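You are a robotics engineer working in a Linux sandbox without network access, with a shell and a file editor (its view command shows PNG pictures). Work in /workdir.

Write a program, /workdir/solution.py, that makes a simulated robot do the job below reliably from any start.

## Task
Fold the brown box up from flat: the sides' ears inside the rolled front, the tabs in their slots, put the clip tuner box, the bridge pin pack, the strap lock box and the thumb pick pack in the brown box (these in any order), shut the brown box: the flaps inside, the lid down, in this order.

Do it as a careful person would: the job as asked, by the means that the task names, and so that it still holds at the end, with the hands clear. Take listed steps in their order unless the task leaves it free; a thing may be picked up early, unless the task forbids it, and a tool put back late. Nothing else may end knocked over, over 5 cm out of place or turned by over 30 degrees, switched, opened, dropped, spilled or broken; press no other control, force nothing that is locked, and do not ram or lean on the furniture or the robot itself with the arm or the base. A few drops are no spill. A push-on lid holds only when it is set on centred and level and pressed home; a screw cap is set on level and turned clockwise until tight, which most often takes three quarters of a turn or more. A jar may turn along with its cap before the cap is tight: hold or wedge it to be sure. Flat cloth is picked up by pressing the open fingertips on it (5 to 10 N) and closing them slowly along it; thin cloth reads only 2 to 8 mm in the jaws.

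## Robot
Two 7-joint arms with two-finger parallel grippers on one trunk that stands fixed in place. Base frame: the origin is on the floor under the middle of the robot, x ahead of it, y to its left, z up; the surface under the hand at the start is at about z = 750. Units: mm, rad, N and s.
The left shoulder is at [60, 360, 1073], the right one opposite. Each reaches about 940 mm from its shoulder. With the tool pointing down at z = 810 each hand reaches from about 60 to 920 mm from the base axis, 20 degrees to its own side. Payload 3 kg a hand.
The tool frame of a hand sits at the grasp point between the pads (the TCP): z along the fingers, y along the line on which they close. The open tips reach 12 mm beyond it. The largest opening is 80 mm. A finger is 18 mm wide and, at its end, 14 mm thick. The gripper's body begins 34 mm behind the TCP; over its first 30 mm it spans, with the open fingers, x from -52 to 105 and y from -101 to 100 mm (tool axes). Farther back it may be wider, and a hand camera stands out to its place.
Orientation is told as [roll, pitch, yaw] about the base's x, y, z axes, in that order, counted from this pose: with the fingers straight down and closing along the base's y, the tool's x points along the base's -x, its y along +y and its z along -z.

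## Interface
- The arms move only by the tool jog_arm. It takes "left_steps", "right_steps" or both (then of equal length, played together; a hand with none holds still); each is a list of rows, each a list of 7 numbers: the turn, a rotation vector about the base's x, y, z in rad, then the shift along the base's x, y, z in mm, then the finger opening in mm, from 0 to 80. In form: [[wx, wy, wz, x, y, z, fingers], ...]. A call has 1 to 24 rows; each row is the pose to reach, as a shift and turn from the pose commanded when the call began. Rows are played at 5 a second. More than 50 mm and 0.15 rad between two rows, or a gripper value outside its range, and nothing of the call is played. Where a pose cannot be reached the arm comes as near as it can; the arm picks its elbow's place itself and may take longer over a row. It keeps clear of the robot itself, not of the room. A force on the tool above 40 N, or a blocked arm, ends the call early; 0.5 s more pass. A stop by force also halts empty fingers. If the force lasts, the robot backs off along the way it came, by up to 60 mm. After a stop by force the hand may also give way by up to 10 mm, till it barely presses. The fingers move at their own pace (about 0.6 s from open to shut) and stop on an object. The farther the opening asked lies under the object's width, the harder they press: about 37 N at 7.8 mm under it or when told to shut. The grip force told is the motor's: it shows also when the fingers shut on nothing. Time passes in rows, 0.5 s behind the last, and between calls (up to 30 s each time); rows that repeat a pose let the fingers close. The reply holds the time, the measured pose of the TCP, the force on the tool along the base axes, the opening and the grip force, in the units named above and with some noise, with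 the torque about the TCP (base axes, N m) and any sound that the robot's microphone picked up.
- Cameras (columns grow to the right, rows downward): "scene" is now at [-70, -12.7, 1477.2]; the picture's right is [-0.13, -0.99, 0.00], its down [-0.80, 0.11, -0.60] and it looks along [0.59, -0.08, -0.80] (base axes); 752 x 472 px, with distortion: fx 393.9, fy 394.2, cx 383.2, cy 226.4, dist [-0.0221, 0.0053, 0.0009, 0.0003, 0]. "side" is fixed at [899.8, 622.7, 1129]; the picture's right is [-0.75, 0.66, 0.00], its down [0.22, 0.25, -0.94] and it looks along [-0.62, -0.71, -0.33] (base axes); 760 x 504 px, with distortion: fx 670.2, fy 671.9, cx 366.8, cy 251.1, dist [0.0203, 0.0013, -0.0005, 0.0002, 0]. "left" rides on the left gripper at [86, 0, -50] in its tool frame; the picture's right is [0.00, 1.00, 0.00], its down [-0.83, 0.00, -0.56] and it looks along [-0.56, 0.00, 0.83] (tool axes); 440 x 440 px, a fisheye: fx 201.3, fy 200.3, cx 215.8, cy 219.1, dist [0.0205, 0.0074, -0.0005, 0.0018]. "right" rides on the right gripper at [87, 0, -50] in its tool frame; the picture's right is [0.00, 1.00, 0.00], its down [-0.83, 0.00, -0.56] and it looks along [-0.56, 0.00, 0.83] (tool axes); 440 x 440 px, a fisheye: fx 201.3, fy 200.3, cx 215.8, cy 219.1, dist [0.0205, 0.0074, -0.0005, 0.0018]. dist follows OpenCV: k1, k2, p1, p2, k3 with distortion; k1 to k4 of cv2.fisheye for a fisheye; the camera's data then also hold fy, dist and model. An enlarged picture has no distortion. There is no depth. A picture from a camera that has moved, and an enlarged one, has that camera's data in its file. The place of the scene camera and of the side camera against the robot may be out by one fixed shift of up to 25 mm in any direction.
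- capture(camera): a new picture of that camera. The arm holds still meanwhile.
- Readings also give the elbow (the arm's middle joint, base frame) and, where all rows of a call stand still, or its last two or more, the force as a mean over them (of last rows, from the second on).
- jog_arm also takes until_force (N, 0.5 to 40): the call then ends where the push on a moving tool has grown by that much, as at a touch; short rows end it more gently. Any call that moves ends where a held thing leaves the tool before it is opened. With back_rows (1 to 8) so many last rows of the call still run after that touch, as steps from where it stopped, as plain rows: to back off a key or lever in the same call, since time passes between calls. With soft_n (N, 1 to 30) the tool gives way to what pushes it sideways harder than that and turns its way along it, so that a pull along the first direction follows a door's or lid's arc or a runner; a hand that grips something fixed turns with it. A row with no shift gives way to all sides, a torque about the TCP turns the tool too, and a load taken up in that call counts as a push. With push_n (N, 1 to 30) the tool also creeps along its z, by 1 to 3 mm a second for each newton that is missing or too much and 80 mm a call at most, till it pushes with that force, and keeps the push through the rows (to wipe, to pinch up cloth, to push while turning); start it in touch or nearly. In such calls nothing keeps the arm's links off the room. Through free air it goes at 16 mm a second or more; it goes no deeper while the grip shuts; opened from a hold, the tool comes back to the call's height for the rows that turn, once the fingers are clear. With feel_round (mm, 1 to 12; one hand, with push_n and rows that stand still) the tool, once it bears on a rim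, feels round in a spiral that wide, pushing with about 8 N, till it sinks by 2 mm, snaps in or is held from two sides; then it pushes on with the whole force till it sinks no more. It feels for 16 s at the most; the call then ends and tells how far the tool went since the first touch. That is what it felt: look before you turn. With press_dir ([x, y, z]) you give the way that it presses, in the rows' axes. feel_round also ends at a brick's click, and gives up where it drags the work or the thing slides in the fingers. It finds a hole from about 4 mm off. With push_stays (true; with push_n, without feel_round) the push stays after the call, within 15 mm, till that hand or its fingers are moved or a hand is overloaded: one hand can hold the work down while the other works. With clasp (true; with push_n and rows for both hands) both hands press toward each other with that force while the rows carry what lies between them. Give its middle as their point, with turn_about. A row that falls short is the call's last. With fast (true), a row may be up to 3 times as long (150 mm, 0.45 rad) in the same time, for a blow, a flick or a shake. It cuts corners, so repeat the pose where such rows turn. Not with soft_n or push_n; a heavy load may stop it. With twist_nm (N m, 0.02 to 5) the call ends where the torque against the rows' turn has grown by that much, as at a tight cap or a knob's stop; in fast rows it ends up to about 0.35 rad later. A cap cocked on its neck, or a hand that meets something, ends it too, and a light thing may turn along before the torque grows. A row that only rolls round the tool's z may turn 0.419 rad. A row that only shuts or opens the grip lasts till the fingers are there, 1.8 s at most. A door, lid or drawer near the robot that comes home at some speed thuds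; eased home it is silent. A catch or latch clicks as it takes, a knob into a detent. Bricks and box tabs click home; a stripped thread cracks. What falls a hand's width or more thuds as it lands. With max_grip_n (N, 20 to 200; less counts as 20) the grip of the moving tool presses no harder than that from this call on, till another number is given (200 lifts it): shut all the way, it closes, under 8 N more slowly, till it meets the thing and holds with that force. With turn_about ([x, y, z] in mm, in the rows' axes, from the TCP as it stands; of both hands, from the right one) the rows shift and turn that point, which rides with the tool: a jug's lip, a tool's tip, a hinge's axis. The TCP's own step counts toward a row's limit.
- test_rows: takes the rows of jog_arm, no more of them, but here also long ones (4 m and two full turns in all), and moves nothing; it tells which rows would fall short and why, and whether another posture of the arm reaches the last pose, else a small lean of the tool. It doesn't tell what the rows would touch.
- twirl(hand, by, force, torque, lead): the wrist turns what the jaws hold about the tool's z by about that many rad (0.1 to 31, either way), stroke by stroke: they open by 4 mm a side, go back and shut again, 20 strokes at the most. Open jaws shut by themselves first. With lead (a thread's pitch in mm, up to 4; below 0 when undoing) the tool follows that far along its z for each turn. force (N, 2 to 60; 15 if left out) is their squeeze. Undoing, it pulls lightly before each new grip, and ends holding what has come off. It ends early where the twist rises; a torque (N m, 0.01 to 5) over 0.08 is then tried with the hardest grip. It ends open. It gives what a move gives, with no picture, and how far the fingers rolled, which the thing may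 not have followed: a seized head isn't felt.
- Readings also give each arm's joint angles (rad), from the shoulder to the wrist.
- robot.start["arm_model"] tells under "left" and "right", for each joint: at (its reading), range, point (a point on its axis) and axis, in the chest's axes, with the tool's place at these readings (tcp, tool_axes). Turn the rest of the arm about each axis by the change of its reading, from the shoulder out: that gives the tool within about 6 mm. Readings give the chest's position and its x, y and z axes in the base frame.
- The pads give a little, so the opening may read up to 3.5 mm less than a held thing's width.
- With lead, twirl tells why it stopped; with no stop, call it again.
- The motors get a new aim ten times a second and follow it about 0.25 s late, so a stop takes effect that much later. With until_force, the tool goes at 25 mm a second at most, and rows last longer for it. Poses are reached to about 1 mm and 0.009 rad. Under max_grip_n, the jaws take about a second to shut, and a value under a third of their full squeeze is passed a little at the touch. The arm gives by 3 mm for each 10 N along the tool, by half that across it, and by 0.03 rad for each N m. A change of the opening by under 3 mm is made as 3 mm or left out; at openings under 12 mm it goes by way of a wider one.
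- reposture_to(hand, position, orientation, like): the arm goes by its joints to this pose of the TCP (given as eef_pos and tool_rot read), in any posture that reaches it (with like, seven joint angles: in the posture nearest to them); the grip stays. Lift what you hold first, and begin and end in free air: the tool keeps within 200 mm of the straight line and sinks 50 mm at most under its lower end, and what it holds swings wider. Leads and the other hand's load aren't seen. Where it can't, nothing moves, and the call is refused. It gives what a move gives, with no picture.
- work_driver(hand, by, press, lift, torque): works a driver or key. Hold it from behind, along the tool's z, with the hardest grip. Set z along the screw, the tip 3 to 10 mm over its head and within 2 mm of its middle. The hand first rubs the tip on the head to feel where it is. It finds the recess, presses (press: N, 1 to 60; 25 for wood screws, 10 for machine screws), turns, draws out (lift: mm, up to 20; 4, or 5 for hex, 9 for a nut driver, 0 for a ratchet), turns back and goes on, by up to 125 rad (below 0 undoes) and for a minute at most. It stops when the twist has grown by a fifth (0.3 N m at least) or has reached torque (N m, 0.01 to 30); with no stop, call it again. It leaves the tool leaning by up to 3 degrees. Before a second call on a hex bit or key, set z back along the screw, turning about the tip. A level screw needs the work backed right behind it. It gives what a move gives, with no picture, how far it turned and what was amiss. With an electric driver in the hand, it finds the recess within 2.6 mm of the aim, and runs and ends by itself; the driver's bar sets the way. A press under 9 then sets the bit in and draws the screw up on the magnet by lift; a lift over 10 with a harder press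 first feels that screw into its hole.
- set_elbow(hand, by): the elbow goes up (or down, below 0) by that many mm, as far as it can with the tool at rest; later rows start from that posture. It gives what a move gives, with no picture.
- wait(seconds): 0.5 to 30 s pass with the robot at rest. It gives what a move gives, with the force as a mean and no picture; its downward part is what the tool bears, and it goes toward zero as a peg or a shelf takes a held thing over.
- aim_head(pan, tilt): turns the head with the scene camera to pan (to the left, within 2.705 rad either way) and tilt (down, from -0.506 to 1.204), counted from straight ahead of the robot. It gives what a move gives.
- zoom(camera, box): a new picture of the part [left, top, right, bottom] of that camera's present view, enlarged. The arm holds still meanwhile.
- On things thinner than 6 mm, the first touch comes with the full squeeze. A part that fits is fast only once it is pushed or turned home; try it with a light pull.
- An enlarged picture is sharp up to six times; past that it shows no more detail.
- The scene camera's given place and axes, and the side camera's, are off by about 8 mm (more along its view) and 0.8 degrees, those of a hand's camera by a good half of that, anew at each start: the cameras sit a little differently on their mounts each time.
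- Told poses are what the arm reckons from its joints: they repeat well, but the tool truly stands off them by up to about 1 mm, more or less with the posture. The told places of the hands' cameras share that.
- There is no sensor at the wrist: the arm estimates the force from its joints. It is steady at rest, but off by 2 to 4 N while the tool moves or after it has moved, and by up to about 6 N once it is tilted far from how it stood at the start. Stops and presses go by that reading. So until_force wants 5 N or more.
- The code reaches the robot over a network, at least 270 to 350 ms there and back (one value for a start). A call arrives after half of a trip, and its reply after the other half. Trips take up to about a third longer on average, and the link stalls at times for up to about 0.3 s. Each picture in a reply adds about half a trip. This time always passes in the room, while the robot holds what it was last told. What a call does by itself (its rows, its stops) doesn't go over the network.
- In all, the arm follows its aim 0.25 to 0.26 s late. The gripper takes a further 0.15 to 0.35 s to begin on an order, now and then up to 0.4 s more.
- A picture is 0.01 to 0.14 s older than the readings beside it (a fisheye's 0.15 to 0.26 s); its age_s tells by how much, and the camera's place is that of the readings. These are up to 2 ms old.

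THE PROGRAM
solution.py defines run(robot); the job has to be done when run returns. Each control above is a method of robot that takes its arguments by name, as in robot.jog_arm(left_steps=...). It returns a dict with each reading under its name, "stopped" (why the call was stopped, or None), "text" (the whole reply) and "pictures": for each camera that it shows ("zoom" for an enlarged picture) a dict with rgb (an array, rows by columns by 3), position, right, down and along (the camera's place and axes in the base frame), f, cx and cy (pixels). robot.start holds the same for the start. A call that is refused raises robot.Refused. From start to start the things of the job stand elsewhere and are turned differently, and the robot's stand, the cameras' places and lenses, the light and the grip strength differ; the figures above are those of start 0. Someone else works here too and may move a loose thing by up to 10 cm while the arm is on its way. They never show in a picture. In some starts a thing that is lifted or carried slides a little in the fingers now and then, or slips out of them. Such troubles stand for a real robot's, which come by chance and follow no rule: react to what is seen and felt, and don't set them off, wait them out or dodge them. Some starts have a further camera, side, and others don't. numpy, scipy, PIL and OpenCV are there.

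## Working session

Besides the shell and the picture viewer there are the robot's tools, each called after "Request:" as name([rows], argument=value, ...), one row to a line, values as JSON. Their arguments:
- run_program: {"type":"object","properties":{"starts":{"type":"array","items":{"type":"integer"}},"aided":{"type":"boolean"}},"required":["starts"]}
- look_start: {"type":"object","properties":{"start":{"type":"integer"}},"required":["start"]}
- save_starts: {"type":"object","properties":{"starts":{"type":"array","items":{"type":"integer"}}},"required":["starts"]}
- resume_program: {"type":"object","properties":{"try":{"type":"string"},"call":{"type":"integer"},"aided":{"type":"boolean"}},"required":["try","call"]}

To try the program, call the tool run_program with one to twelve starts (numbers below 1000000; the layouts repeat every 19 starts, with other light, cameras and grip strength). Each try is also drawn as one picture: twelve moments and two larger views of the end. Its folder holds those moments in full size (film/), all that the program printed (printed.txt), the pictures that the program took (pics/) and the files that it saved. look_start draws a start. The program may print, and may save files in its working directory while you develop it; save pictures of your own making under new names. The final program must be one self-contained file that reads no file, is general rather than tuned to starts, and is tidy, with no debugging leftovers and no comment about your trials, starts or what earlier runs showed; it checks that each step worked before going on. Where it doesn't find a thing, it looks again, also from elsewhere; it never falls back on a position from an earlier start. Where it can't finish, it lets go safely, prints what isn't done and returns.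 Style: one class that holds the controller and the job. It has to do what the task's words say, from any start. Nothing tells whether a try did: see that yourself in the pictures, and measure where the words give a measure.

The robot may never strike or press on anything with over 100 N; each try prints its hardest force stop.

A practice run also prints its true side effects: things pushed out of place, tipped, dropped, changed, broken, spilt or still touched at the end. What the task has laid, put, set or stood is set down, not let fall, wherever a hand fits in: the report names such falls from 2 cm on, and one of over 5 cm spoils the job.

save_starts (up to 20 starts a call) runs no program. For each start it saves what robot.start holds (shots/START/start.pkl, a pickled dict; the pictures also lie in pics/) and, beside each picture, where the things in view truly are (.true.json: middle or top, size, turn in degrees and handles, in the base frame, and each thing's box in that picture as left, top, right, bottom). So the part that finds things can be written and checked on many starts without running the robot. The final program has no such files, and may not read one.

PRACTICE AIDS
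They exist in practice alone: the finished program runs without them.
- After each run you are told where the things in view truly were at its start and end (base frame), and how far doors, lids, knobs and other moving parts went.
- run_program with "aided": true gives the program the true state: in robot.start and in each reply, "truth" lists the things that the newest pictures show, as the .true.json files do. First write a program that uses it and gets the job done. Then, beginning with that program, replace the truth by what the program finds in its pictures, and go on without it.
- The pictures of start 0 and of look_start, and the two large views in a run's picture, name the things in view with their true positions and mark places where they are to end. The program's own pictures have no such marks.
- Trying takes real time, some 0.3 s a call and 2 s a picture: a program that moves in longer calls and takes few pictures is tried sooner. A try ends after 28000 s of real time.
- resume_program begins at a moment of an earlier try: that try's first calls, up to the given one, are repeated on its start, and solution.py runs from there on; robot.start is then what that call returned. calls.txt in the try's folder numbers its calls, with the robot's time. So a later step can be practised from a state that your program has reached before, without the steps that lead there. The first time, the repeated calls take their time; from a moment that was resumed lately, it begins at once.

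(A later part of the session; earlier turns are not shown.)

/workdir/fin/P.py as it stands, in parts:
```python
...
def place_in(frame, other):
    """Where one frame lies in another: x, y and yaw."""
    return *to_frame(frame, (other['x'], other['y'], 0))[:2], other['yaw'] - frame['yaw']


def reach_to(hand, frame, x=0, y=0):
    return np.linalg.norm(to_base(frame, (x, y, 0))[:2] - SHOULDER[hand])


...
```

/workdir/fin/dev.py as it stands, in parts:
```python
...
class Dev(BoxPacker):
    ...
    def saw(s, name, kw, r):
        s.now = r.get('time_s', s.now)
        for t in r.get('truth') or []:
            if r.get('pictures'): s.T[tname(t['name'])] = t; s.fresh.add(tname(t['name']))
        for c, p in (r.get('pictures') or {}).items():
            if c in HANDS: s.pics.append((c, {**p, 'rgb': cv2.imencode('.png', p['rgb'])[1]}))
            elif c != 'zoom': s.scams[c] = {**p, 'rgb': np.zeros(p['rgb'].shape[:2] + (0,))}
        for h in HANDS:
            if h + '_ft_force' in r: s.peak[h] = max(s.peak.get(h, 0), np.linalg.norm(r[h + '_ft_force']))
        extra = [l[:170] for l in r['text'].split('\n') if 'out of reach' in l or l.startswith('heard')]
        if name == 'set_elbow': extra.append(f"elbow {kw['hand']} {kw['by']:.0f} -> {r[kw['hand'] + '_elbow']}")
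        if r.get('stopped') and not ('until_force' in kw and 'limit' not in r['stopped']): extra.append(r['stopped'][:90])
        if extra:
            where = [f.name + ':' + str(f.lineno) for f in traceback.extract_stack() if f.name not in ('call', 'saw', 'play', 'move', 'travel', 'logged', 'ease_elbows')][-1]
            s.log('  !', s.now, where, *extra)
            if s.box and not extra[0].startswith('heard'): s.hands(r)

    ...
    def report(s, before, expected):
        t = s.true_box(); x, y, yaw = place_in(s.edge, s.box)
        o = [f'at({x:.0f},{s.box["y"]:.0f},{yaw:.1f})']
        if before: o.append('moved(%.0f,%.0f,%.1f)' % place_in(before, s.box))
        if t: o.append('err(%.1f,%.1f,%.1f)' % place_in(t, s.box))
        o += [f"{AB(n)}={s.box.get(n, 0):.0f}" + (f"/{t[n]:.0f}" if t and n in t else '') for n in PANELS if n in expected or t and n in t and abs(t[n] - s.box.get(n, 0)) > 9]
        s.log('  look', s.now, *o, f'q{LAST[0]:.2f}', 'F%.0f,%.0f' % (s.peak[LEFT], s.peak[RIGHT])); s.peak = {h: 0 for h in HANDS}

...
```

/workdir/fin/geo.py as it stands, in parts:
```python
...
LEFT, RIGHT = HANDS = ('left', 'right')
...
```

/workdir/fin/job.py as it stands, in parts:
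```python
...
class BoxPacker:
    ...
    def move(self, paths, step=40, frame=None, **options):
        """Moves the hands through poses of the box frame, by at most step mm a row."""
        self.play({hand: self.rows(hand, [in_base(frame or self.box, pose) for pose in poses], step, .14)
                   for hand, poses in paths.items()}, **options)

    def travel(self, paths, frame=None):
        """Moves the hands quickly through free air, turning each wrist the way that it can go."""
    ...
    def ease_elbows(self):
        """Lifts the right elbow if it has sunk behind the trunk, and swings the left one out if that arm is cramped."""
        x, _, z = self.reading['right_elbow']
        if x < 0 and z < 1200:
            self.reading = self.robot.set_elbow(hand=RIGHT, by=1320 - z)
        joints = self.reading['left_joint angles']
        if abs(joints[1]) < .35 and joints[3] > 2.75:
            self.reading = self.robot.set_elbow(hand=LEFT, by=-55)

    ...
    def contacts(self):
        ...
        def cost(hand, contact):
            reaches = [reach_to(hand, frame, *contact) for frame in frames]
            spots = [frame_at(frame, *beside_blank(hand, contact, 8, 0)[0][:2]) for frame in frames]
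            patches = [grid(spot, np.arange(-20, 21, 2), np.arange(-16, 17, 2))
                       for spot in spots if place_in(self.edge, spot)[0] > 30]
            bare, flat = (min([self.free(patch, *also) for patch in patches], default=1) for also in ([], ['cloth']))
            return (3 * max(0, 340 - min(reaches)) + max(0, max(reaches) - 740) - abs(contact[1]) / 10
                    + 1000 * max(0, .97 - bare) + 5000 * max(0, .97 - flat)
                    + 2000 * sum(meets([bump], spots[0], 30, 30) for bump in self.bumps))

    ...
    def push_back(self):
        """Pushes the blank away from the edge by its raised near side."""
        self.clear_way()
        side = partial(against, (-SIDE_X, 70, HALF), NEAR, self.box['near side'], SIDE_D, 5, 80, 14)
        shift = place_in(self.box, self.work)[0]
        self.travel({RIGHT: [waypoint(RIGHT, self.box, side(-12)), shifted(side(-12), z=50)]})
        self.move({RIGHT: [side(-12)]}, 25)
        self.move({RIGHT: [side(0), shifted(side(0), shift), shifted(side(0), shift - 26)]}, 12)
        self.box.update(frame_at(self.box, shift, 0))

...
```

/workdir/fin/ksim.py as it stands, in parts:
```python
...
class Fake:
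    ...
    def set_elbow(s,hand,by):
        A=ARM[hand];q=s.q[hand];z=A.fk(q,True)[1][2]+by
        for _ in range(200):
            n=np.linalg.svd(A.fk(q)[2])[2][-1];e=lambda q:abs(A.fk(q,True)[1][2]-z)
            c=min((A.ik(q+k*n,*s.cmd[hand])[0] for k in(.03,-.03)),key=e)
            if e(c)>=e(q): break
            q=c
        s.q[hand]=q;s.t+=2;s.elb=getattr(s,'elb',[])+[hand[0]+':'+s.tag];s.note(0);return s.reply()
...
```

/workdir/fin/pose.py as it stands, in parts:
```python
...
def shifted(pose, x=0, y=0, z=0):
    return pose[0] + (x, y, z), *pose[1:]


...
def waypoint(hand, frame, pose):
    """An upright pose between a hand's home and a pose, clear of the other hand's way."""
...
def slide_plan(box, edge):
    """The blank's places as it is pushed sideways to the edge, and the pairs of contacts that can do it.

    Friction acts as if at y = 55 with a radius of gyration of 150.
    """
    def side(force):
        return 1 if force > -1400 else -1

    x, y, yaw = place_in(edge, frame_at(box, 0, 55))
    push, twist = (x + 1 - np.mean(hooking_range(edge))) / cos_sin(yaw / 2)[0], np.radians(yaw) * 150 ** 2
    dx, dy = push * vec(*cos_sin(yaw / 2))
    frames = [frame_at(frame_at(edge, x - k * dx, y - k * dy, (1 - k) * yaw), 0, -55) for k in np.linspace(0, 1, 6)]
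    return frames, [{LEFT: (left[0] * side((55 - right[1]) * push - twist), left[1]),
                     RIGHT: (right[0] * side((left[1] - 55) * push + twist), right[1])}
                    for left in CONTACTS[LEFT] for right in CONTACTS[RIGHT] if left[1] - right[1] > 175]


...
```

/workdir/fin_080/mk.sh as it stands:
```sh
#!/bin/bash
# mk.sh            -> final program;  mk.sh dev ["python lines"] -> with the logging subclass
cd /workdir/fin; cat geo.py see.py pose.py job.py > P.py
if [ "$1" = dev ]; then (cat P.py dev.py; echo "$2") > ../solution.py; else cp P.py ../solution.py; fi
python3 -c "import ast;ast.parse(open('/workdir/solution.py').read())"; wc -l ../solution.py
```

```bash
cd /workdir/fin; cat > sub.py <<'E'
def sub(f,a,b):
    f='/workdir/fin/'+f;s=open(f).read();assert s.count(a)==1,(f,a,s.count(a));open(f,'w').write(s.replace(a,b))
E
python3 - <<'E'
from sub import sub
sub('pose.py',"if left[1] - right[1] > 175]","if left[1] - right[1] > 185]")
sub('job.py',"""            return (3 * max(0, 340 - min(reaches)) + max(0, max(reaches) - 740) - abs(contact[1]) / 10
                    + 1000""","""            return (3 * max(0, 340 - min(reaches)) + max(0, max(reaches) - 740)
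                    + np.interp(abs(contact[1]), (0, 70, 340), (160, 27, 0)) + 1000""")
sub('job.py',"""(160, 27, 0)) + 1000 * max(0, .97 - bare) + 5000 * max(0, .97 - flat)
                    + 2000 * sum(""","""(160, 27, 0)) + 1000 * max(0, .97 - bare)
                    + 5000 * max(0, .97 - flat) + 2000 * sum(""")
sub('job.py',"""        x, _, z = self.reading['right_elbow']
        if x < 0 and z < 1200:
            self.reading = self.robot.set_elbow(hand=RIGHT, by=1320 - z)
""","""        x, _, z = self.reading['right_elbow']
        if x < -120 and z < 1080:
            self.reading = self.robot.set_elbow(hand=RIGHT, by=1190 - z)
""")
sub('job.py',"self.travel({RIGHT: [waypoint(RIGHT, self.box, side(-12)), shifted(side(-12), z=50)]})","self.travel({LEFT: [waypoint(LEFT, self.box, side(-12)), shifted(side(-12), z=50)]})")
sub('job.py',"""        self.move({RIGHT: [side(-12)]}, 25)
        self.move({RIGHT: [side(0), shifted(side(0), shift), shifted(side(0), shift - 26)]}, 12)""","""        self.move({LEFT: [side(-12)]}, 25)
        self.move({LEFT: [side(0), shifted(side(0), shift), shifted(side(0), shift - 26)]}, 12)""")
sub('dev.py',"        extra = [l[:170]","        if 'right_joint angles' in r: s.q2 = min(getattr(s, 'q2', 9), r['right_joint angles'][1])\n        extra = [l[:170]")
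sub('dev.py',"(s.peak[LEFT], s.peak[RIGHT]));","(s.peak[LEFT], s.peak[RIGHT]), f'q2={s.q2:.2f}' * (s.q2 < -1.4)); s.q2 = 9;")
E
./mk.sh dev; OMP_NUM_THREADS=1 timeout 560 python3 ksim.py 2>&1 | grep -v 'sing=[^ ]*$' | cut -c1-200
```

```text
1589 ../solution.py
0 work(465,-114) t=636 end=-376 bridg(66,398)>(70,470)L0 thumb(194,428)>(190,480)L0 C336,-162++
     near back ear 85: arms=9,fold_ear1143
1 work(467,-79) t=568 end=-380 C336,-162++ l:push blank bac
     near back ear 85: arms=11,fold_ear1143
2 work(465,-63) t=629 end=-332 bridg(203,415)>(200,420)L0 thumb(59,341)>(80,420)L0 strap(265,-193)>(260,-240)L0 C336,-162++
3 work(465,-103) t=607 end=-356 clip (91,-237)>(90,-260)L0 C336,-162++ bridg(50,443)>(80,440)L4
     near back ear 85: arms=9,fold_ear1143
4 work(426,-79) t=674 end=-384 thumb(154,428)>(150,450)L0 bridg(48,409)>(130,530)L20 C336,-162++ clip (84,-269)>(120,-290)L8
     near back ear 85: arms=12,fold_ear1143
5 work(376,-43) t=645 end=-360 strap(193,-277)>(190,-300)L0 clip (101,-301)>(260,-310)L20 C336,-115++ bridg(74,458)>(150,480)L24 l:push blank bac l:near wing18 l:flap62
6 work(465,-32) t=587 end=-384 clip (54,-244)>(70,-260)L0 C120,-162-+ l:push blank bac
7 work(426,-35) t=627 end=-368 thumb(236,340)>(270,380)L0 clip (63,-251)>(120,-270)L12 C120,-162-+ bridg(65,420)>(120,450)L16 l:push blank bac
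8 work(466,-107) t=588 end=-344 C336,-162++
     near back ear 85: arms=9,fold_ear1143
9 work(567,-49) t=548 end=-416 C336,-162++
10 work(377,-50) t=645 end=-340 thumb(203,366)>(200,400)L0 strap(195,-251)>(190,-260)L0 clip (53,-241)>(250,-280)L28 C280,-162++ bridg(153,468)>(170,480)L4 l:push blank bac l:near wing18 l:flap62
     near front ear84: r=0.01,4,fold_ear1143
11 work(465,-105) t=597 end=-324 strap(230,-219)>(230,-250)L0 C336,-162++ l:push blank bac
     near back ear 85: arms=8,fold_ear1143
12 work(426,-74) t=626 end=-344 strap(177,-266)>(180,-270)L0 C235,10-+ clip (100,-267)>(130,-270)L4 l:near wing18
     near back ear 85: arms=12,fold_ear1143
13 work(465,8) t=600 end=-408 bridg(60,398)>(70,420)L0 thumb(63,246)>(130,420)L0 C192,-162++ l:push blank bac
14 work(426,-77) t=640 end=-348 bridg(142,401)>(140,490)L0 thumb(222,367)>(270,470)L0 C120,-162-+ l:near wing18
     near back ear 85: arms=12,fold_ear1143
15 work(466,-55) t=583 end=-368 clip (66,-216)>(70,-260)L0 C336,-162++
16 work(490,-41) t=777 end=-350 bridg(122,398)>(40,420)L-8 thumb(223,330)>(110,420)L-16 C336,-162++ clip (57,-285)>(280,-220)L0 thumb(110,420)>(70,390)L-8
17 work(376,-43) t=641 end=-368 strap(229,-312)>(230,-320)L0 clip (116,-269)>(160,-330)L8 C336,-115++ bridg(79,427)>(160,440)L24 l:push blank bac l:near wing18 l:flap62
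18 work(426,-75) t=663 end=-332 thumb(243,455)>(270,540)L0 clip (78,-257)>(100,-270)L4 bridg(89,480)>(130,570)L4 C336,-162++ l:near wing18
     near back ear 85: arms=12,fold_ear1143
```

```bash
cd /workdir/fin; python3 - <<'E'
from sub import sub
sub('job.py',"""        shift = place_in(self.box, self.work)[0]
        self.travel({LEFT: [waypoint(LEFT, self.box, side(-12)), shifted(side(-12), z=50)]})
        self.move({LEFT: [side(-12)]}, 25)
        self.move({LEFT: [side(0), shifted(side(0), shift), shifted(side(0), shift - 26)]}, 12)""","""        shift, hand = place_in(self.box, self.work)[0], max(HANDS, key=lambda hand: reach_to(hand, self.box, -120, 70))
        self.travel({hand: [waypoint(hand, self.box, side(-12)), shifted(side(-12), z=50)]})
        self.move({hand: [side(-12)]}, 25)
        self.move({hand: [side(0), shifted(side(0), shift), shifted(side(0), shift - 26)]}, 12)""")
E
./mk.sh dev; OMP_NUM_THREADS=1 timeout 560 python3 ksim.py 18 7 16 9 2>&1 | grep -v 'sing=[^ ]*$' | cut -c1-200
```

```text
1589 ../solution.py
18 work(426,-75) t=663 end=-332 thumb(243,455)>(270,540)L0 clip (78,-257)>(100,-270)L4 bridg(89,480)>(130,570)L4 C336,-162++ l:near wing18
     near back ear 85: arms=12,fold_ear1143
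7 work(426,-35) t=626 end=-368 thumb(236,340)>(270,380)L0 clip (63,-251)>(120,-270)L12 C120,-162-+ bridg(65,420)>(120,450)L16
16 work(490,-41) t=777 end=-350 bridg(122,398)>(40,420)L-8 thumb(223,330)>(110,420)L-16 C336,-162++ clip (57,-285)>(280,-220)L0 thumb(110,420)>(70,390)L-8
9 work(567,-49) t=548 end=-416 C336,-162++
```

Request:
run_program(starts=[12,14,18,9,7,0,3,8,11,15], aided=true)

```text
start 12: the program ran to its end; ended at 779 s after 367 calls; force stops 0; side effects: none; picture: runs/081_start12/film.png
truly, at the start (base frame, mm): brown box middle [420.0, -62.0, 751.0], turned 22.0 degrees; clip tuner box middle [366.0, -329.0, 759.0], turned -98.0 degrees; brown box inside top [419.0, -61.0, 753.0], turned 22.0 degrees; bridge pin pack middle [402.0, 389.0, 758.0], turned -78.0 degrees; strap lock box middle [443.0, -328.0, 759.0], turned -145.0 degrees; thumb pick pack middle [488.0, 381.0, 758.0], turned 160.0 degrees; microfibre cloth middle [687.0, -252.0, 753.0], its own corners [[552.0, -140.0, 753.0], [573.0, -378.0, 754.0], [814.0, -359.0, 753.0], [793.0, -121.0, 753.0]], 100% lying open; brown box right lid wing middle [411.0, 184.0, 751.0], turned to 0.0 degrees (shut 90.0, open 0.0); cross screwdriver middle [595.0, 270.0, 765.0], turned -97.0 degrees; brown box right back ear middle [463.0, 81.0, 751.0], turned to 0.0 degrees (shut 90.0, open 0.0); felt polishing block middle [680.0, 120.0, 763.0], turned -18.0 degrees; brown box inner wall middle [485.0, -223.0, 751.0], turned to 0.0 degrees (shut 90.0, open 0.0); largest hex key middle [677.0, 280.0, 765.0], turned to -0.0 degrees (shut 0.0, open 180.0); second hex key middle [683.0, 286.0, 765.0], turned to -0.0 degrees (shut 0.0, open 180.0); brown box wall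 top middle [474.0, -197.0, 751.0], turned to -0.0 degrees (shut 90.0, open 0.0); brown box lid middle [334.0, 149.0, 751.0], turned to 0.0 degrees (shut 90.0, open 0.0)
truly, at the end (base frame, mm): brown box middle [435.0, -89.0, 751.0], turned 1.0 degrees; clip tuner box middle [413.0, -122.0, 762.0], turned -180.0 degrees; brown box inside top [435.0, -88.0, 753.0], turned 1.0 degrees; bridge pin pack middle [471.0, -121.0, 761.0], turned -89.0 degrees; strap lock box middle [460.0, -49.0, 762.0], turned 179.0 degrees; thumb pick pack middle [401.0, -53.0, 761.0], turned -90.0 degrees; brown box wall top middle [436.0, -178.0, 802.0], turned to 87.8 degrees (shut 90.0, open 0.0); brown box right front ear middle [475.0, -177.0, 777.0], turned to 89.6 degrees (shut 90.0, open 0.0); brown box front wall middle [436.0, -181.0, 777.0], turned to 89.4 degrees (shut 90.0, open 0.0); brown box inner wall middle [436.0, -174.0, 777.0], turned to 91.3 degrees (shut 90.0, open 0.0); brown box lid flap middle [435.0, -170.0, 776.0], turned to 87.8 degrees (shut 90.0, open 0.0); brown box left front ear middle [396.0, -178.0, 777.0], turned to 89.6 degrees (shut 90.0, open 0.0); cross screwdriver middle [595.0, 270.0, 765.0], turned -97.0 degrees; brown box lid middle [435.0, -84.0, 799.0], turned to 92.3 degrees (shut 90.0, open 0.0); brown box right lid wing middle [500.0, -86.0, 779.0], turned to 87.9 degrees (shut 90.0, open 0.0); brown box right side middle [504.0, -89.0, 777.0], turned to 89.7 degrees (shut 90.0, open 0.0)
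truly, parts that move: brown box right lid wing turns from 90 (shut) to 0 (open) degrees: 0 at the start, -0.1 to 160.4 on the way, 87.9 at the end; brown box right back ear turns from 90 (shut) to 0 (open) degrees: 0 at the start, -56.4 to 94 on the way, 90.3 at the end; brown box inner wall turns from 90 (shut) to 0 (open) degrees: 0 at the start, 0 to 103 on the way, 91.3 at the end; largest hex key turns from 0 (shut) to 180 (open) degrees: -0 at the start, -0 to -0 on the way, -0 at the end; second hex key turns from 0 (shut) to 180 (open) degrees: -0 at the start, -0 to -0 on the way, -0 at the end; brown box wall top turns from 90 (shut) to 0 (open) degrees: -0 at the start, -0 to 97.5 on the way, 87.8 at the end; brown box lid turns from 90 (shut) to 0 (open) degrees: 0 at the start, -3.2 to 92.3 on the way, 92.3 at the end; brown box left front ear turns from 90 (shut) to 0 (open) degrees: -0 at the start, -64.6 to 152.8 on the way, 89.6 at the end

start 14: the program ran to its end; ended at 741 s after 349 calls; force stops 0; side effects: none; picture: runs/081_start14/film.png
truly, at the start (base frame, mm): brown box middle [407.0, -157.0, 751.0], turned 22.0 degrees; clip tuner box middle [381.0, -415.0, 759.0], turned -102.0 degrees; brown box inside top [407.0, -155.0, 753.0], turned 22.0 degrees; bridge pin pack middle [408.0, 244.0, 758.0], turned -83.0 degrees; strap lock box middle [508.0, -412.0, 759.0], turned -11.0 degrees; thumb pick pack middle [488.0, 210.0, 758.0], turned -82.0 degrees; cross screwdriver middle [595.0, 170.0, 765.0], turned -97.0 degrees; largest hex key middle [676.0, 181.0, 765.0], turned to -0.0 degrees (shut 0.0, open 180.0); second hex key middle [682.0, 186.0, 765.0], turned to -0.0 degrees (shut 0.0, open 180.0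); third hex key middle [687.0, 192.0, 765.0], turned to -0.0 degrees (shut 0.0, open 180.0); folding hex key set middle [685.0, 180.0, 761.0], turned -78.0 degrees; smallest hex key middle [691.0, 198.0, 765.0], turned to -0.0 degrees (shut 0.0, open 180.0); felt polishing block middle [680.0, 20.0, 763.0], turned -18.0 degrees; felt oiling block middle [662.0, -70.0, 763.0], turned 18.0 degrees; brown box inner wall middle [473.0, -317.0, 751.0], turned to 0.0 degrees (shut 90.0, open 0.0); brown box right back ear middle [451.0, -14.0, 751.0], turned to 0.0 degrees (shut 90.0, open 0.0)
truly, at the end (base frame, mm): brown box middle [436.0, -87.0, 751.0], turned 0.0 degrees; clip tuner box middle [416.0, -118.0, 762.0], turned -180.0 degrees; brown box inside top [436.0, -85.0, 753.0], turned 0.0 degrees; bridge pin pack middle [472.0, -112.0, 761.0], turned -90.0 degrees; strap lock box middle [461.0, -45.0, 762.0], turned 0.0 degrees; thumb pick pack middle [402.0, -51.0, 761.0], turned -90.0 degrees; brown box wall top middle [437.0, -175.0, 802.0], turned to 87.6 degrees (shut 90.0, open 0.0); brown box right front ear middle [477.0, -175.0, 777.0], turned to 89.6 degrees (shut 90.0, open 0.0); brown box front wall middle [437.0, -179.0, 777.0], turned to 89.4 degrees (shut 90.0, open 0.0); brown box inner wall middle [437.0, -172.0, 777.0], turned to 91.6 degrees (shut 90.0, open 0.0); brown box lid flap middle [437.0, -168.0, 778.0], turned to 88.4 degrees (shut 90.0, open 0.0); brown box left front ear middle [397.0, -176.0, 777.0], turned to 89.6 degrees (shut 90.0, open 0.0); brown box lid middle [436.0, -81.0, 800.0], turned to 91.7 degrees (shut 90.0, open 0.0); cross screwdriver middle [595.0, 170.0, 765.0], turned -97.0 degrees; brown box right lid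 wing middle [502.0, -84.0, 780.0], turned to 87.9 degrees (shut 90.0, open 0.0); guitar pick middle [618.0, 386.0, 752.0], turned -60.0 degrees
truly, parts that move: largest hex key turns from 0 (shut) to 180 (open) degrees: -0 at the start, -0 to -0 on the way, -0 at the end; second hex key turns from 0 (shut) to 180 (open) degrees: -0 at the start, -0 to -0 on the way, -0 at the end; third hex key turns from 0 (shut) to 180 (open) degrees: -0 at the start, -0 to -0 on the way, -0 at the end; smallest hex key turns from 0 (shut) to 180 (open) degrees: -0 at the start, -0 to -0 on the way, -0 at the end; brown box inner wall turns from 90 (shut) to 0 (open) degrees: 0 at the start, 0 to 108.6 on the way, 91.6 at the end; brown box right back ear turns from 90 (shut) to 0 (open) degrees: 0 at the start, -56.4 to 91.5 on the way, 90.3 at the end; brown box right lid wing turns from 90 (shut) to 0 (open) degrees: 0 at the start, 0 to 160.7 on the way, 87.9 at the end; brown box left front ear turns from 90 (shut) to 0 (open) degrees: -0 at the start, -57.6 to 153.3 on the way, 89.6 at the end

start 18: the program ran to its end; ended at 771 s after 367 calls; force stops 0; side effects: none; picture: runs/081_start18/film.png
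truly, at the start (base frame, mm): brown box middle [390.0, -227.0, 751.0], turned -6.0 degrees; clip tuner box middle [344.0, -484.0, 759.0], turned -90.0 degrees; brown box inside top [391.0, -225.0, 753.0], turned -6.0 degrees; bridge pin pack middle [355.0, 253.0, 758.0], turned -90.0 degrees; strap lock box middle [512.0, -483.0, 759.0], turned -106.0 degrees; thumb pick pack middle [509.0, 228.0, 758.0], turned -118.0 degrees; cross screwdriver middle [595.0, 120.0, 765.0], turned -97.0 degrees; brown box right lid wing middle [497.0, -4.0, 751.0], turned to 0.0 degrees (shut 90.0, open 0.0); brown box inner wall middle [373.0, -399.0, 751.0], turned to 0.0 degrees (shut 90.0, open 0.0); brown box right front ear middle [472.0, -353.0, 751.0], turned to -0.0 degrees (shut 90.0, open 0.0); largest hex key middle [676.0, 131.0, 765.0], turned to -0.0 degrees (shut 0.0, open 180.0); felt polishing block middle [680.0, -30.0, 763.0], turned -18.0 degrees; second hex key middle [682.0, 136.0, 765.0], turned to -0.0 degrees (shut 0.0, open 180.0); brown box wall top middle [376.0, -371.0, 751.0], turned to -0.0 degrees (shut 90.0, open 0.0); third hex key middle [687.0, 142.0, 765.0], turned to -0.0 degrees (shut 0.0, open 180.0); folding hex key set middle [685.0, 130.0, 761.0], turned -78.0 degrees
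truly, at the end (base frame, mm): brown box middle [436.0, -99.0, 751.0], turned -1.0 degrees; clip tuner box middle [415.0, -129.0, 762.0], turned 180.0 degrees; brown box inside top [436.0, -98.0, 753.0], turned -1.0 degrees; bridge pin pack middle [474.0, -123.0, 761.0], turned -90.0 degrees; strap lock box middle [461.0, -55.0, 762.0], turned 180.0 degrees; thumb pick pack middle [406.0, -61.0, 761.0], turned -86.0 degrees; brown box wall top middle [435.0, -188.0, 802.0], turned to 84.0 degrees (shut 90.0, open 0.0); brown box right front ear middle [475.0, -188.0, 777.0], turned to 89.6 degrees (shut 90.0, open 0.0); brown box front wall middle [435.0, -191.0, 777.0], turned to 89.5 degrees (shut 90.0, open 0.0); brown box inner wall middle [435.0, -184.0, 777.0], turned to 95.2 degrees (shut 90.0, open 0.0); brown box lid flap middle [435.0, -180.0, 776.0], turned to 87.9 degrees (shut 90.0, open 0.0); brown box left front ear middle [395.0, -187.0, 777.0], turned to 89.6 degrees (shut 90.0, open 0.0); guitar pick middle [618.0, 336.0, 752.0], turned -60.0 degrees; brown box lid middle [436.0, -94.0, 799.0], turned to 92.2 degrees (shut 90.0, open 0.0); marker pen middle [585.0, -160.0, 759.0], turned -99.0 degrees; pick tray middle [620.0, 370.0, 759.0], turned -90.0 degrees
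truly, parts that move: brown box right lid wing turns from 90 (shut) to 0 (open) degrees: 0 at the start, -0.1 to 160.1 on the way, 87.9 at the end; brown box inner wall turns from 90 (shut) to 0 (open) degrees: 0 at the start, 0 to 105.3 on the way, 95.2 at the end; brown box right front ear turns from 90 (shut) to 0 (open) degrees: -0 at the start, -58 to 90.1 on the way, 89.6 at the end; largest hex key turns from 0 (shut) to 180 (open) degrees: -0 at the start, -0 to -0 on the way, -0 at the end; second hex key turns from 0 (shut) to 180 (open) degrees: -0 at the start, -0 to -0 on the way, -0 at the end; brown box wall top turns from 90 (shut) to 0 (open) degrees: -0 at the start, -0 to 88.7 on the way, 84 at the end; third hex key turns from 0 (shut) to 180 (open) degrees: -0 at the start, -0 to -0 on the way, -0 at the end; brown box front wall turns from 90 (shut) to 0 (open) degrees: -0 at the start, -0.1 to 90.6 on the way, 89.5 at the end
Trouble while trying to fold the far wing: out of reach

start 9: the program ran to its end; ended at 796 s after 397 calls; force stops 5, the hardest at 53 N; side effects: none; picture: runs/081_start9/film.png
truly, at the start (base frame, mm): brown box middle [602.0, -53.0, 751.0], turned -11.0 degrees; clip tuner box middle [561.0, -379.0, 759.0], turned -51.0 degrees; brown box inside top [602.0, -51.0, 753.0], turned -11.0 degrees; bridge pin pack middle [575.0, 362.0, 758.0], turned -77.0 degrees; strap lock box middle [705.0, -387.0, 759.0], turned 65.0 degrees; thumb pick pack middle [694.0, 354.0, 758.0], turned -164.0 degrees; brown box left lid wing middle [562.0, 190.0, 751.0], turned to 0.0 degrees (shut 90.0, open 0.0); brown box lid flap middle [664.0, 276.0, 751.0], turned to 0.0 degrees (shut 90.0,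 open 0.0); brown box lid middle [644.0, 171.0, 751.0], turned to 0.0 degrees (shut 90.0, open 0.0); brown box inner wall middle [570.0, -223.0, 751.0], turned to 0.0 degrees (shut 90.0, open 0.0); brown box wall top middle [575.0, -196.0, 751.0], turned to -0.0 degrees (shut 90.0, open 0.0); brown box left back ear middle [531.0, 79.0, 751.0], turned to 0.0 degrees (shut 90.0, open 0.0); brown box front wall middle [580.0, -168.0, 751.0], turned to -0.0 degrees (shut 90.0, open 0.0); brown box right front ear middle [673.0, -186.0, 751.0], turned to -0.0 degrees (shut 90.0, open 0.0); brown box right lid wing middle [728.0, 159.0, 751.0], turned to 0.0 degrees (shut 90.0, open 0.0); brown box back wall middle [624.0, 62.0, 751.0], turned to -0.0 degrees (shut 90.0, open 0.0)
truly, at the end (base frame, mm): brown box middle [572.0, -147.0, 751.0], turned 4.0 degrees; clip tuner box middle [552.0, -180.0, 762.0], turned -176.0 degrees; brown box inside top [572.0, -146.0, 753.0], turned 4.0 degrees; bridge pin pack middle [614.0, -178.0, 761.0], turned -87.0 degrees; strap lock box middle [602.0, -129.0, 762.0], turned 9.0 degrees; thumb pick pack middle [536.0, -112.0, 761.0], turned -87.0 degrees; brown box wall top middle [578.0, -236.0, 802.0], turned to 84.6 degrees (shut 90.0, open 0.0); brown box front wall middle [578.0, -239.0, 777.0], turned to 89.5 degrees (shut 90.0, open 0.0); brown box right front ear middle [618.0, -233.0, 776.0], turned to 89.6 degrees (shut 90.0, open 0.0); brown box inner wall middle [578.0, -232.0, 777.0], turned to 94.5 degrees (shut 90.0, open 0.0); brown box left front ear middle [539.0, -238.0, 776.0], turned to 89.6 degrees (shut 90.0, open 0.0); brown box lid flap middle [561.0, 25.0, 956.0], turned to 63.4 degrees (shut 90.0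, open 0.0); brown box right side middle [641.0, -143.0, 777.0], turned to 90.1 degrees (shut 90.0, open 0.0); brown box lid middle [562.0, 13.0, 859.0], turned to 41.9 degrees (shut 90.0, open 0.0); cross screwdriver middle [795.0, 220.0, 765.0], turned -97.0 degrees; brown box right lid wing middle [628.0, 0.0, 869.0], turned to 86.6 degrees (shut 90.0, open 0.0)
truly, parts that move: brown box left lid wing turns from 90 (shut) to 0 (open) degrees: 0 at the start, -0.1 to 154.1 on the way, 69.9 at the end; brown box lid flap turns from 90 (shut) to 0 (open) degrees: 0 at the start, -0.2 to 93.9 on the way, 63.4 at the end; brown box lid turns from 90 (shut) to 0 (open) degrees: 0 at the start, -3.8 to 91.8 on the way, 41.9 at the end; brown box inner wall turns from 90 (shut) to 0 (open) degrees: 0 at the start, 0 to 101.9 on the way, 94.5 at the end; brown box wall top turns from 90 (shut) to 0 (open) degrees: -0 at the start, -0 to 97.3 on the way, 84.6 at the end; brown box left back ear turns from 90 (shut) to 0 (open) degrees: 0 at the start, -59.5 to 172 on the way, 93.6 at the end; brown box front wall turns from 90 (shut) to 0 (open) degrees: -0 at the start, -0.1 to 90.5 on the way, 89.5 at the end; brown box right front ear turns from 90 (shut) to 0 (open) degrees: -0 at the start, -47.2 to 90 on the way, 89.6 at the end
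Trouble while trying to fold the front: stopped in row 6 (right hand): the force on the tool passed its limit at 40 N (the readings are from after the stop); the commanded pose is now the measured one
Trouble while trying to pack the thumb pick pack: the thumb pick pack is not between the fingers
Trouble while trying to pack the thumb pick pack: the thumb pick pack slipped out
Trouble while trying to swing the lid over: stopped in row 6 (left hand): the force on the tool passed its limit at 49 N (the readings are from after the stop); the commanded pose is now the measured one
Trouble while trying to swing the lid over: stopped in row 6 (left hand): the force on the tool passed its limit at 53 N (the readings are from after the stop); the commanded pose is now the measured one
Trouble while trying to swing the lid over: stopped in row 5 (left hand): the force on the tool passed its limit at 52 N (the readings are from after the stop); the commanded pose is now the measured one
Trouble while trying to swing the lid over: stopped in row 5 (left hand): the force on the tool passed its limit at 48 N (the readings are from after the stop); the commanded pose is now the measured one
Not done: shutting the box (could not swing the lid over).

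start 7: the program ran to its end; ended at 835 s after 384 calls; force stops 1, the hardest at 40 N; side effects: none; picture: runs/081_start7/film.png
truly, at the start (base frame, mm): brown box middle [380.0, -32.0, 751.0], turned 13.0 degrees; clip tuner box middle [329.0, -283.0, 759.0], turned -60.0 degrees; brown box inside top [380.0, -30.0, 753.0], turned 13.0 degrees; bridge pin pack middle [331.0, 388.0, 758.0], turned 23.0 degrees; strap lock box middle [520.0, -325.0, 759.0], turned -98.0 degrees; thumb pick pack middle [502.0, 308.0, 758.0], turned -118.0 degrees; microfibre cloth middle [687.0, -252.0, 753.0], its own corners [[552.0, -140.0, 753.0], [573.0, -378.0, 754.0], [814.0, -359.0, 753.0], [793.0, -121.0, 753.0]], 100% lying open; largest hex key middle [677.0, 280.0, 765.0], turned to -0.0 degrees (shut 0.0, open 180.0); second hex key middle [683.0, 286.0, 765.0], turned to -0.0 degrees (shut 0.0, open 180.0); third hex key middle [687.0, 291.0, 765.0], turned to -0.0 degrees (shut 0.0, open 180.0); cross screwdriver middle [595.0, 270.0, 765.0], turned -97.0 degrees; smallest hex key middle [691.0, 297.0, 765.0], turned to -0.0 degrees (shut 0.0, open 180.0); folding hex key set middle [685.0, 280.0, 761.0], turned -78.0 degrees; felt polishing block middle [680.0, 120.0, 763.0], turned -18.0 degrees; brown box right front ear middle [498.0, -125.0, 751.0], turned to -0.0 degrees (shut 90.0, open 0.0); brown box inner wall middle [419.0, -201.0, 751.0], turned to 0.0 degrees (shut 90.0, open 0.0)
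truly, at the end (base frame, mm): brown box middle [434.0, -70.0, 751.0], turned 7.0 degrees; clip tuner box middle [416.0, -103.0, 762.0], turned -173.0 degrees; brown box inside top [434.0, -68.0, 753.0], turned 7.0 degrees; bridge pin pack middle [475.0, -91.0, 761.0], turned 98.0 degrees; strap lock box middle [452.0, -25.0, 762.0], turned -173.0 degrees; thumb pick pack middle [395.0, -37.0, 761.0], turned -83.0 degrees; brown box wall top middle [445.0, -158.0, 802.0], turned to 88.1 degrees (shut 90.0, open 0.0); brown box front wall middle [445.0, -161.0, 777.0], turned to 89.4 degrees (shut 90.0, open 0.0); brown box right front ear middle [484.0, -153.0, 777.0], turned to 89.6 degrees (shut 90.0, open 0.0); brown box inner wall middle [444.0, -154.0, 777.0], turned to 91.1 degrees (shut 90.0, open 0.0); brown box lid flap middle [444.0, -150.0, 776.0], turned to 85.9 degrees (shut 90.0, open 0.0); brown box left front ear middle [405.0, -163.0, 777.0], turned to 89.6 degrees (shut 90.0, open 0.0); cross screwdriver middle [595.0, 270.0, 765.0], turned -97.0 degrees; brown box lid middle [433.0, -63.0, 799.0], turned to 93.9 degrees (shut 90.0, open 0.0); rusty stripped screw middle [609.0, 419.0, 753.0], turned 39.0 degrees; brown box right side middle [502.0, -61.0, 777.0], turned to 89.6 degrees (shut 90.0, open 0.0)
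truly, parts that move: largest hex key turns from 0 (shut) to 180 (open) degrees: -0 at the start, -0 to -0 on the way, -0 at the end; second hex key turns from 0 (shut) to 180 (open) degrees: -0 at the start, -0 to -0 on the way, -0 at the end; third hex key turns from 0 (shut) to 180 (open) degrees: -0 at the start, -0 to -0 on the way, -0 at the end; smallest hex key turns from 0 (shut) to 180 (open) degrees: -0 at the start, -0 to -0 on the way, -0 at the end; brown box right front ear turns from 90 (shut) to 0 (open) degrees: -0 at the start, -57.7 to 90.1 on the way, 89.6 at the end; brown box inner wall turns from 90 (shut) to 0 (open) degrees: 0 at the start, 0 to 104.9 on the way, 91.1 at the end; brown box wall top turns from 90 (shut) to 0 (open) degrees: -0 at the start, -0 to 97.8 on the way, 88.1 at the end; brown box right lid wing turns from 90 (shut) to 0 (open) degrees: 0 at the start, -0.1 to 160.3 on the way, 87.9 at the end
Trouble while trying to bring the blank to the bench's edge: stopped in row 4 (right hand): the force on the tool passed its limit at 40 N (the readings are from after the stop); the commanded pose is now the measured one
Trouble while trying to swing the lid over: it found no way there; nothing moved

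start 0: the program ran to its end; ended at 753 s after 365 calls; force stops 0; side effects: none; picture: runs/081_start0/film.png
truly, at the start (base frame, mm): brown box middle [470.0, -182.0, 751.0], turned 3.0 degrees; clip tuner box middle [413.0, -466.0, 759.0], turned -106.0 degrees; brown box inside top [470.0, -181.0, 753.0], turned 3.0 degrees; bridge pin pack middle [383.0, 216.0, 758.0], turned -86.0 degrees; strap lock box middle [568.0, -462.0, 759.0], turned 48.0 degrees; thumb pick pack middle [511.0, 246.0, 758.0], turned -52.0 degrees; brown box inner wall middle [480.0, -355.0, 751.0], turned to 0.0 degrees (shut 90.0, open 0.0); brown box wall top middle [478.0, -327.0, 751.0], turned to -0.0 degrees (shut 90.0, open 0.0); brown box right front ear middle [571.0, -294.0, 751.0], turned to -0.0 degrees (shut 90.0, open 0.0); brown box front wall middle [477.0, -299.0, 751.0], turned to -0.0 degrees (shut 90.0, open 0.0); cross screwdriver middle [645.0, 120.0, 765.0], turned -97.0 degrees; brown box left front ear middle [383.0, -305.0, 751.0], turned to -0.0 degrees (shut 90.0, open 0.0); largest hex key middle [727.0, 130.0, 765.0], turned to -0.0 degrees (shut 0.0, open 180.0); microfibre cloth middle [737.0, -402.0, 753.0], its own corners [[602.0, -290.0, 753.0], [623.0, -528.0, 754.0], [864.0, -509.0, 753.0], [843.0, -271.0, 753.0]], 100% lying open; second hex key middle [733.0, 136.0, 765.0], turned to -0.0 degrees (shut 0.0, open 180.0); third hex key middle [737.0, 141.0, 765.0], turned to -0.0 degrees (shut 0.0, open 180.0)
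truly, at the end (base frame, mm): brown box middle [463.0, -127.0, 751.0], turned 2.0 degrees; clip tuner box middle [443.0, -159.0, 762.0], turned -179.0 degrees; brown box inside top [463.0, -125.0, 753.0], turned 2.0 degrees; bridge pin pack middle [501.0, -152.0, 761.0], turned -85.0 degrees; strap lock box middle [487.0, -84.0, 762.0], turned 2.0 degrees; thumb pick pack middle [429.0, -90.0, 761.0], turned -89.0 degrees; brown box wall top middle [466.0, -215.0, 802.0], turned to 87.5 degrees (shut 90.0, open 0.0); brown box right front ear middle [505.0, -214.0, 777.0], turned to 89.6 degrees (shut 90.0, open 0.0); brown box front wall middle [466.0, -219.0, 777.0], turned to 89.4 degrees (shut 90.0, open 0.0); brown box inner wall middle [465.0, -211.0, 777.0], turned to 91.7 degrees (shut 90.0, open 0.0); brown box lid flap middle [465.0, -207.0, 776.0], turned to 86.2 degrees (shut 90.0, open 0.0); brown box left front ear middle [426.0, -216.0, 777.0], turned to 89.6 degrees (shut 90.0, open 0.0); brown box lid middle [463.0, -120.0, 799.0], turned to 93.7 degrees (shut 90.0, open 0.0); brown box right side middle [532.0, -125.0, 777.0], turned to 89.5 degrees (shut 90.0, open 0.0); brown box right lid wing middle [528.0, -121.0, 779.0], turned to 87.9 degrees (shut 90.0, open 0.0); guitar pick middle [669.0, 336.0, 752.0], turned -60.0 degrees
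truly, parts that move: brown box inner wall turns from 90 (shut) to 0 (open) degrees: 0 at the start, 0 to 105.6 on the way, 91.7 at the end; brown box wall top turns from 90 (shut) to 0 (open) degrees: -0 at the start, -0 to 97.4 on the way, 87.5 at the end; brown box right front ear turns from 90 (shut) to 0 (open) degrees: -0 at the start, -50.1 to 90.1 on the way, 89.6 at the end; brown box front wall turns from 90 (shut) to 0 (open) degrees: -0 at the start, -0.1 to 90.5 on the way, 89.4 at the end; brown box left front ear turns from 90 (shut) to 0 (open) degrees: -0 at the start, -58.8 to 154.3 on the way, 89.6 at the end; largest hex key turns from 0 (shut) to 180 (open) degrees: -0 at the start, -0 to -0 on the way, -0 at the end; second hex key turns from 0 (shut) to 180 (open) degrees: -0 at the start, -0 to -0 on the way, -0 at the end; third hex key turns from 0 (shut) to 180 (open) degrees: -0 at the start, -0 to -0 on the way, -0 at the end

start 3: the program ran to its end; ended at 762 s after 371 calls; force stops 0; side effects: none; picture: runs/081_start3/film.png
truly, at the start (base frame, mm): brown box middle [463.0, -100.0, 751.0], turned 7.0 degrees; clip tuner box middle [407.0, -337.0, 759.0], turned 97.0 degrees; brown box inside top [463.0, -99.0, 753.0], turned 7.0 degrees; bridge pin pack middle [366.0, 343.0, 758.0], turned -100.0 degrees; strap lock box middle [547.0, -382.0, 759.0], turned -87.0 degrees; thumb pick pack middle [468.0, 337.0, 758.0], turned -64.0 degrees; brown box inner wall middle [483.0, -272.0, 751.0], turned to 0.0 degrees (shut 90.0, open 0.0); brown box wall top middle [480.0, -244.0, 751.0], turned to -0.0 degrees (shut 90.0, open 0.0); brown box front wall middle [476.0, -216.0, 751.0], turned to -0.0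 degrees (shut 90.0, open 0.0); brown box right front ear middle [570.0, -206.0, 751.0], turned to -0.0 degrees (shut 90.0, open 0.0); brown box left front ear middle [383.0, -228.0, 751.0], turned to -0.0 degrees (shut 90.0, open 0.0); cross screwdriver middle [645.0, 220.0, 765.0], turned -97.0 degrees; brown box right lid wing middle [520.0, 139.0, 751.0], turned to 0.0 degrees (shut 90.0, open 0.0); brown box lid flap middle [424.0, 233.0, 751.0], turned to 0.0 degrees (shut 90.0, open 0.0); microfibre cloth middle [737.0, -302.0, 753.0], its own corners [[602.0, -190.0, 753.0], [623.0, -428.0, 754.0], [864.0, -409.0, 753.0], [843.0, -171.0, 753.0]], 100% lying open; brown box right side middle [556.0, -89.0, 751.0], turned to -0.0 degrees (shut 90.0, open 0.0)
truly, at the end (base frame, mm): brown box middle [462.0, -108.0, 751.0], turned 0.0 degrees; clip tuner box middle [440.0, -140.0, 762.0], turned 2.0 degrees; brown box inside top [462.0, -107.0, 753.0], turned 0.0 degrees; bridge pin pack middle [498.0, -133.0, 761.0], turned -88.0 degrees; strap lock box middle [488.0, -65.0, 762.0], turned -179.0 degrees; thumb pick pack middle [432.0, -72.0, 761.0], turned -89.0 degrees; brown box wall top middle [463.0, -197.0, 802.0], turned to 79.7 degrees (shut 90.0, open 0.0); brown box right front ear middle [503.0, -197.0, 777.0], turned to 89.6 degrees (shut 90.0, open 0.0); brown box front wall middle [463.0, -200.0, 777.0], turned to 89.5 degrees (shut 90.0, open 0.0); brown box inner wall middle [463.0, -193.0, 778.0], turned to 99.3 degrees (shut 90.0, open 0.0); brown box lid flap middle [463.0, -189.0, 779.0], turned to 88.5 degrees (shut 90.0, open 0.0); brown box left front ear middle [423.0, -197.0, 777.0], turned to 89.6 degrees (shut 90.0, open 0.0);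 cross screwdriver middle [645.0, 220.0, 765.0], turned -97.0 degrees; brown box lid middle [462.0, -103.0, 800.0], turned to 91.5 degrees (shut 90.0, open 0.0); brown box right lid wing middle [528.0, -105.0, 781.0], turned to 87.9 degrees (shut 90.0, open 0.0); brown box right side middle [532.0, -108.0, 777.0], turned to 89.6 degrees (shut 90.0, open 0.0)
truly, parts that move: brown box inner wall turns from 90 (shut) to 0 (open) degrees: 0 at the start, 0 to 109.6 on the way, 99.3 at the end; brown box wall top turns from 90 (shut) to 0 (open) degrees: -0 at the start, -0 to 85.1 on the way, 79.7 at the end; brown box front wall turns from 90 (shut) to 0 (open) degrees: -0 at the start, -0.1 to 90.6 on the way, 89.5 at the end; brown box right front ear turns from 90 (shut) to 0 (open) degrees: -0 at the start, -51.6 to 90.1 on the way, 89.6 at the end; brown box left front ear turns from 90 (shut) to 0 (open) degrees: -0 at the start, -55.2 to 152.9 on the way, 89.6 at the end; brown box right lid wing turns from 90 (shut) to 0 (open) degrees: 0 at the start, -0.1 to 160.5 on the way, 87.9 at the end; brown box lid flap turns from 90 (shut) to 0 (open) degrees: 0 at the start, 0 to 108.2 on the way, 88.5 at the end; brown box right side turns from 90 (shut) to 0 (open) degrees: -0 at the start, -0 to 153.5 on the way, 89.6 at the end
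Trouble while trying to pack the bridge pin pack: the bridge pin pack has moved

start 8: the program ran to its end; ended at 498 s after 235 calls; force stops 2, the hardest at 48 N; side effects: none; picture: runs/081_start8/film.png
truly, at the start (base frame, mm): brown box middle [485.0, -165.0, 751.0], turned 6.0 degrees; clip tuner box middle [469.0, -442.0, 759.0], turned -82.0 degrees; brown box inside top [485.0, -163.0, 753.0], turned 6.0 degrees; bridge pin pack middle [438.0, 317.0, 758.0], turned 7.0 degrees; strap lock box middle [546.0, -430.0, 759.0], turned -75.0 degrees; thumb pick pack middle [619.0, 248.0, 758.0], turned -78.0 degrees; brown box lid flap middle [448.0, 168.0, 751.0], turned to 0.0 degrees (shut 90.0, open 0.0); brown box right lid wing middle [543.0, 74.0, 751.0], turned to 0.0 degrees (shut 90.0, open 0.0); brown box lid middle [460.0, 62.0, 751.0], turned to 0.0 degrees (shut 90.0, open 0.0); cross screwdriver middle [695.0, 170.0, 765.0], turned -97.0 degrees; brown box left lid wing middle [376.0, 56.0, 751.0], turned to 0.0 degrees (shut 90.0, open 0.0); brown box right back ear middle [566.0, -39.0, 751.0], turned to 0.0 degrees (shut 90.0, open 0.0); brown box back wall middle [472.0, -49.0, 751.0], turned to -0.0 degrees (shut 90.0, open 0.0); brown box inner wall middle [504.0, -337.0, 751.0], turned to 0.0 degrees (shut 90.0, open 0.0); brown box wall top middle [501.0, -309.0, 751.0], turned to -0.0 degrees (shut 90.0, open 0.0); brown box left front ear middle [405.0, -292.0, 751.0], turned to -0.0 degrees (shut 90.0, open 0.0)
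truly, at the end (base frame, mm): brown box middle [463.0, -180.0, 751.0], turned 32.0 degrees; clip tuner box middle [469.0, -442.0, 759.0], turned -82.0 degrees; brown box inside top [462.0, -179.0, 753.0], turned 32.0 degrees; bridge pin pack middle [438.0, 317.0, 758.0], turned 7.0 degrees; strap lock box middle [546.0, -430.0, 759.0], turned -75.0 degrees; thumb pick pack middle [619.0, 248.0, 758.0], turned -78.0 degrees; brown box inner wall middle [517.0, -267.0, 813.0], turned to 35.9 degrees (shut 90.0, open 0.0); brown box wall top middle [527.0, -284.0, 794.0], turned to 53.3 degrees (shut 90.0, open 0.0); brown box left front ear middle [474.0, -282.0, 781.0], turned to 82.1 degrees (shut 90.0, open 0.0); brown box front wall middle [520.0, -271.0, 771.0], turned to 51.4 degrees (shut 90.0, open 0.0); brown box right front ear middle [550.0, -236.0, 781.0], turned to 80.4 degrees (shut 90.0, open 0.0); brown box right lid wing middle [397.0, 51.0, 773.0], turned to 86.9 degrees (shut 90.0, open 0.0); brown box left side middle [401.0, -218.0, 776.0], turned to 81.4 degrees (shut 90.0, open 0.0); cross screwdriver middle [695.0, 170.0, 765.0], turned -97.0 degrees; brown box right side middle [525.0, -142.0, 776.0], turned to 81.2 degrees (shut 90.0, open 0.0); brown box right back ear middle [475.0, -39.0, 774.0], turned to -24.5 degrees (shut 90.0, open 0.0)
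truly, parts that move: brown box lid flap turns from 90 (shut) to 0 (open) degrees: 0 at the start, 0 to 0.3 on the way, 0.3 at the end; brown box right lid wing turns from 90 (shut) to 0 (open) degrees: 0 at the start, 0 to 160.6 on the way, 86.9 at the end; brown box lid turns from 90 (shut) to 0 (open) degrees: 0 at the start, -3 to 7.6 on the way, -2 at the end; brown box left lid wing turns from 90 (shut) to 0 (open) degrees: 0 at the start, -0.3 to 158.1 on the way, 85.6 at the end; brown box right back ear turns from 90 (shut) to 0 (open) degrees: 0 at the start, -56 to 3.8 on the way, -24.5 at the end; brown box back wall turns from 90 (shut) to 0 (open) degrees: -0 at the start, -0 to 19 on the way, 1.8 at the end; brown box inner wall turns from 90 (shut) to 0 (open) degrees: 0 at the start, 0 to 111.1 on the way, 35.9 at the end; brown box wall top turns from 90 (shut) to 0 (open) degrees: -0 at the start, -0 to 95.9 on the way, 53.3 at the end
Trouble while trying to roll the front in: stopped in row 12 (right hand): the force on the tool passed its limit at 48 N (the readings are from after the stop); the commanded pose is now the measured one
Trouble while trying to roll the front in: stopped in row 12 (right hand): the force on the tool passed its limit at 44 N (the readings are from after the stop); the commanded pose is now the measured one
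Trouble while trying to roll the front in: out of reach
Not done: folding the box up, packing the goods, shutting the box (could not roll the front in).

start 11: the program ran to its end; ended at 778 s after 354 calls; force stops 0; side effects: none; picture: runs/081_start11/film.png
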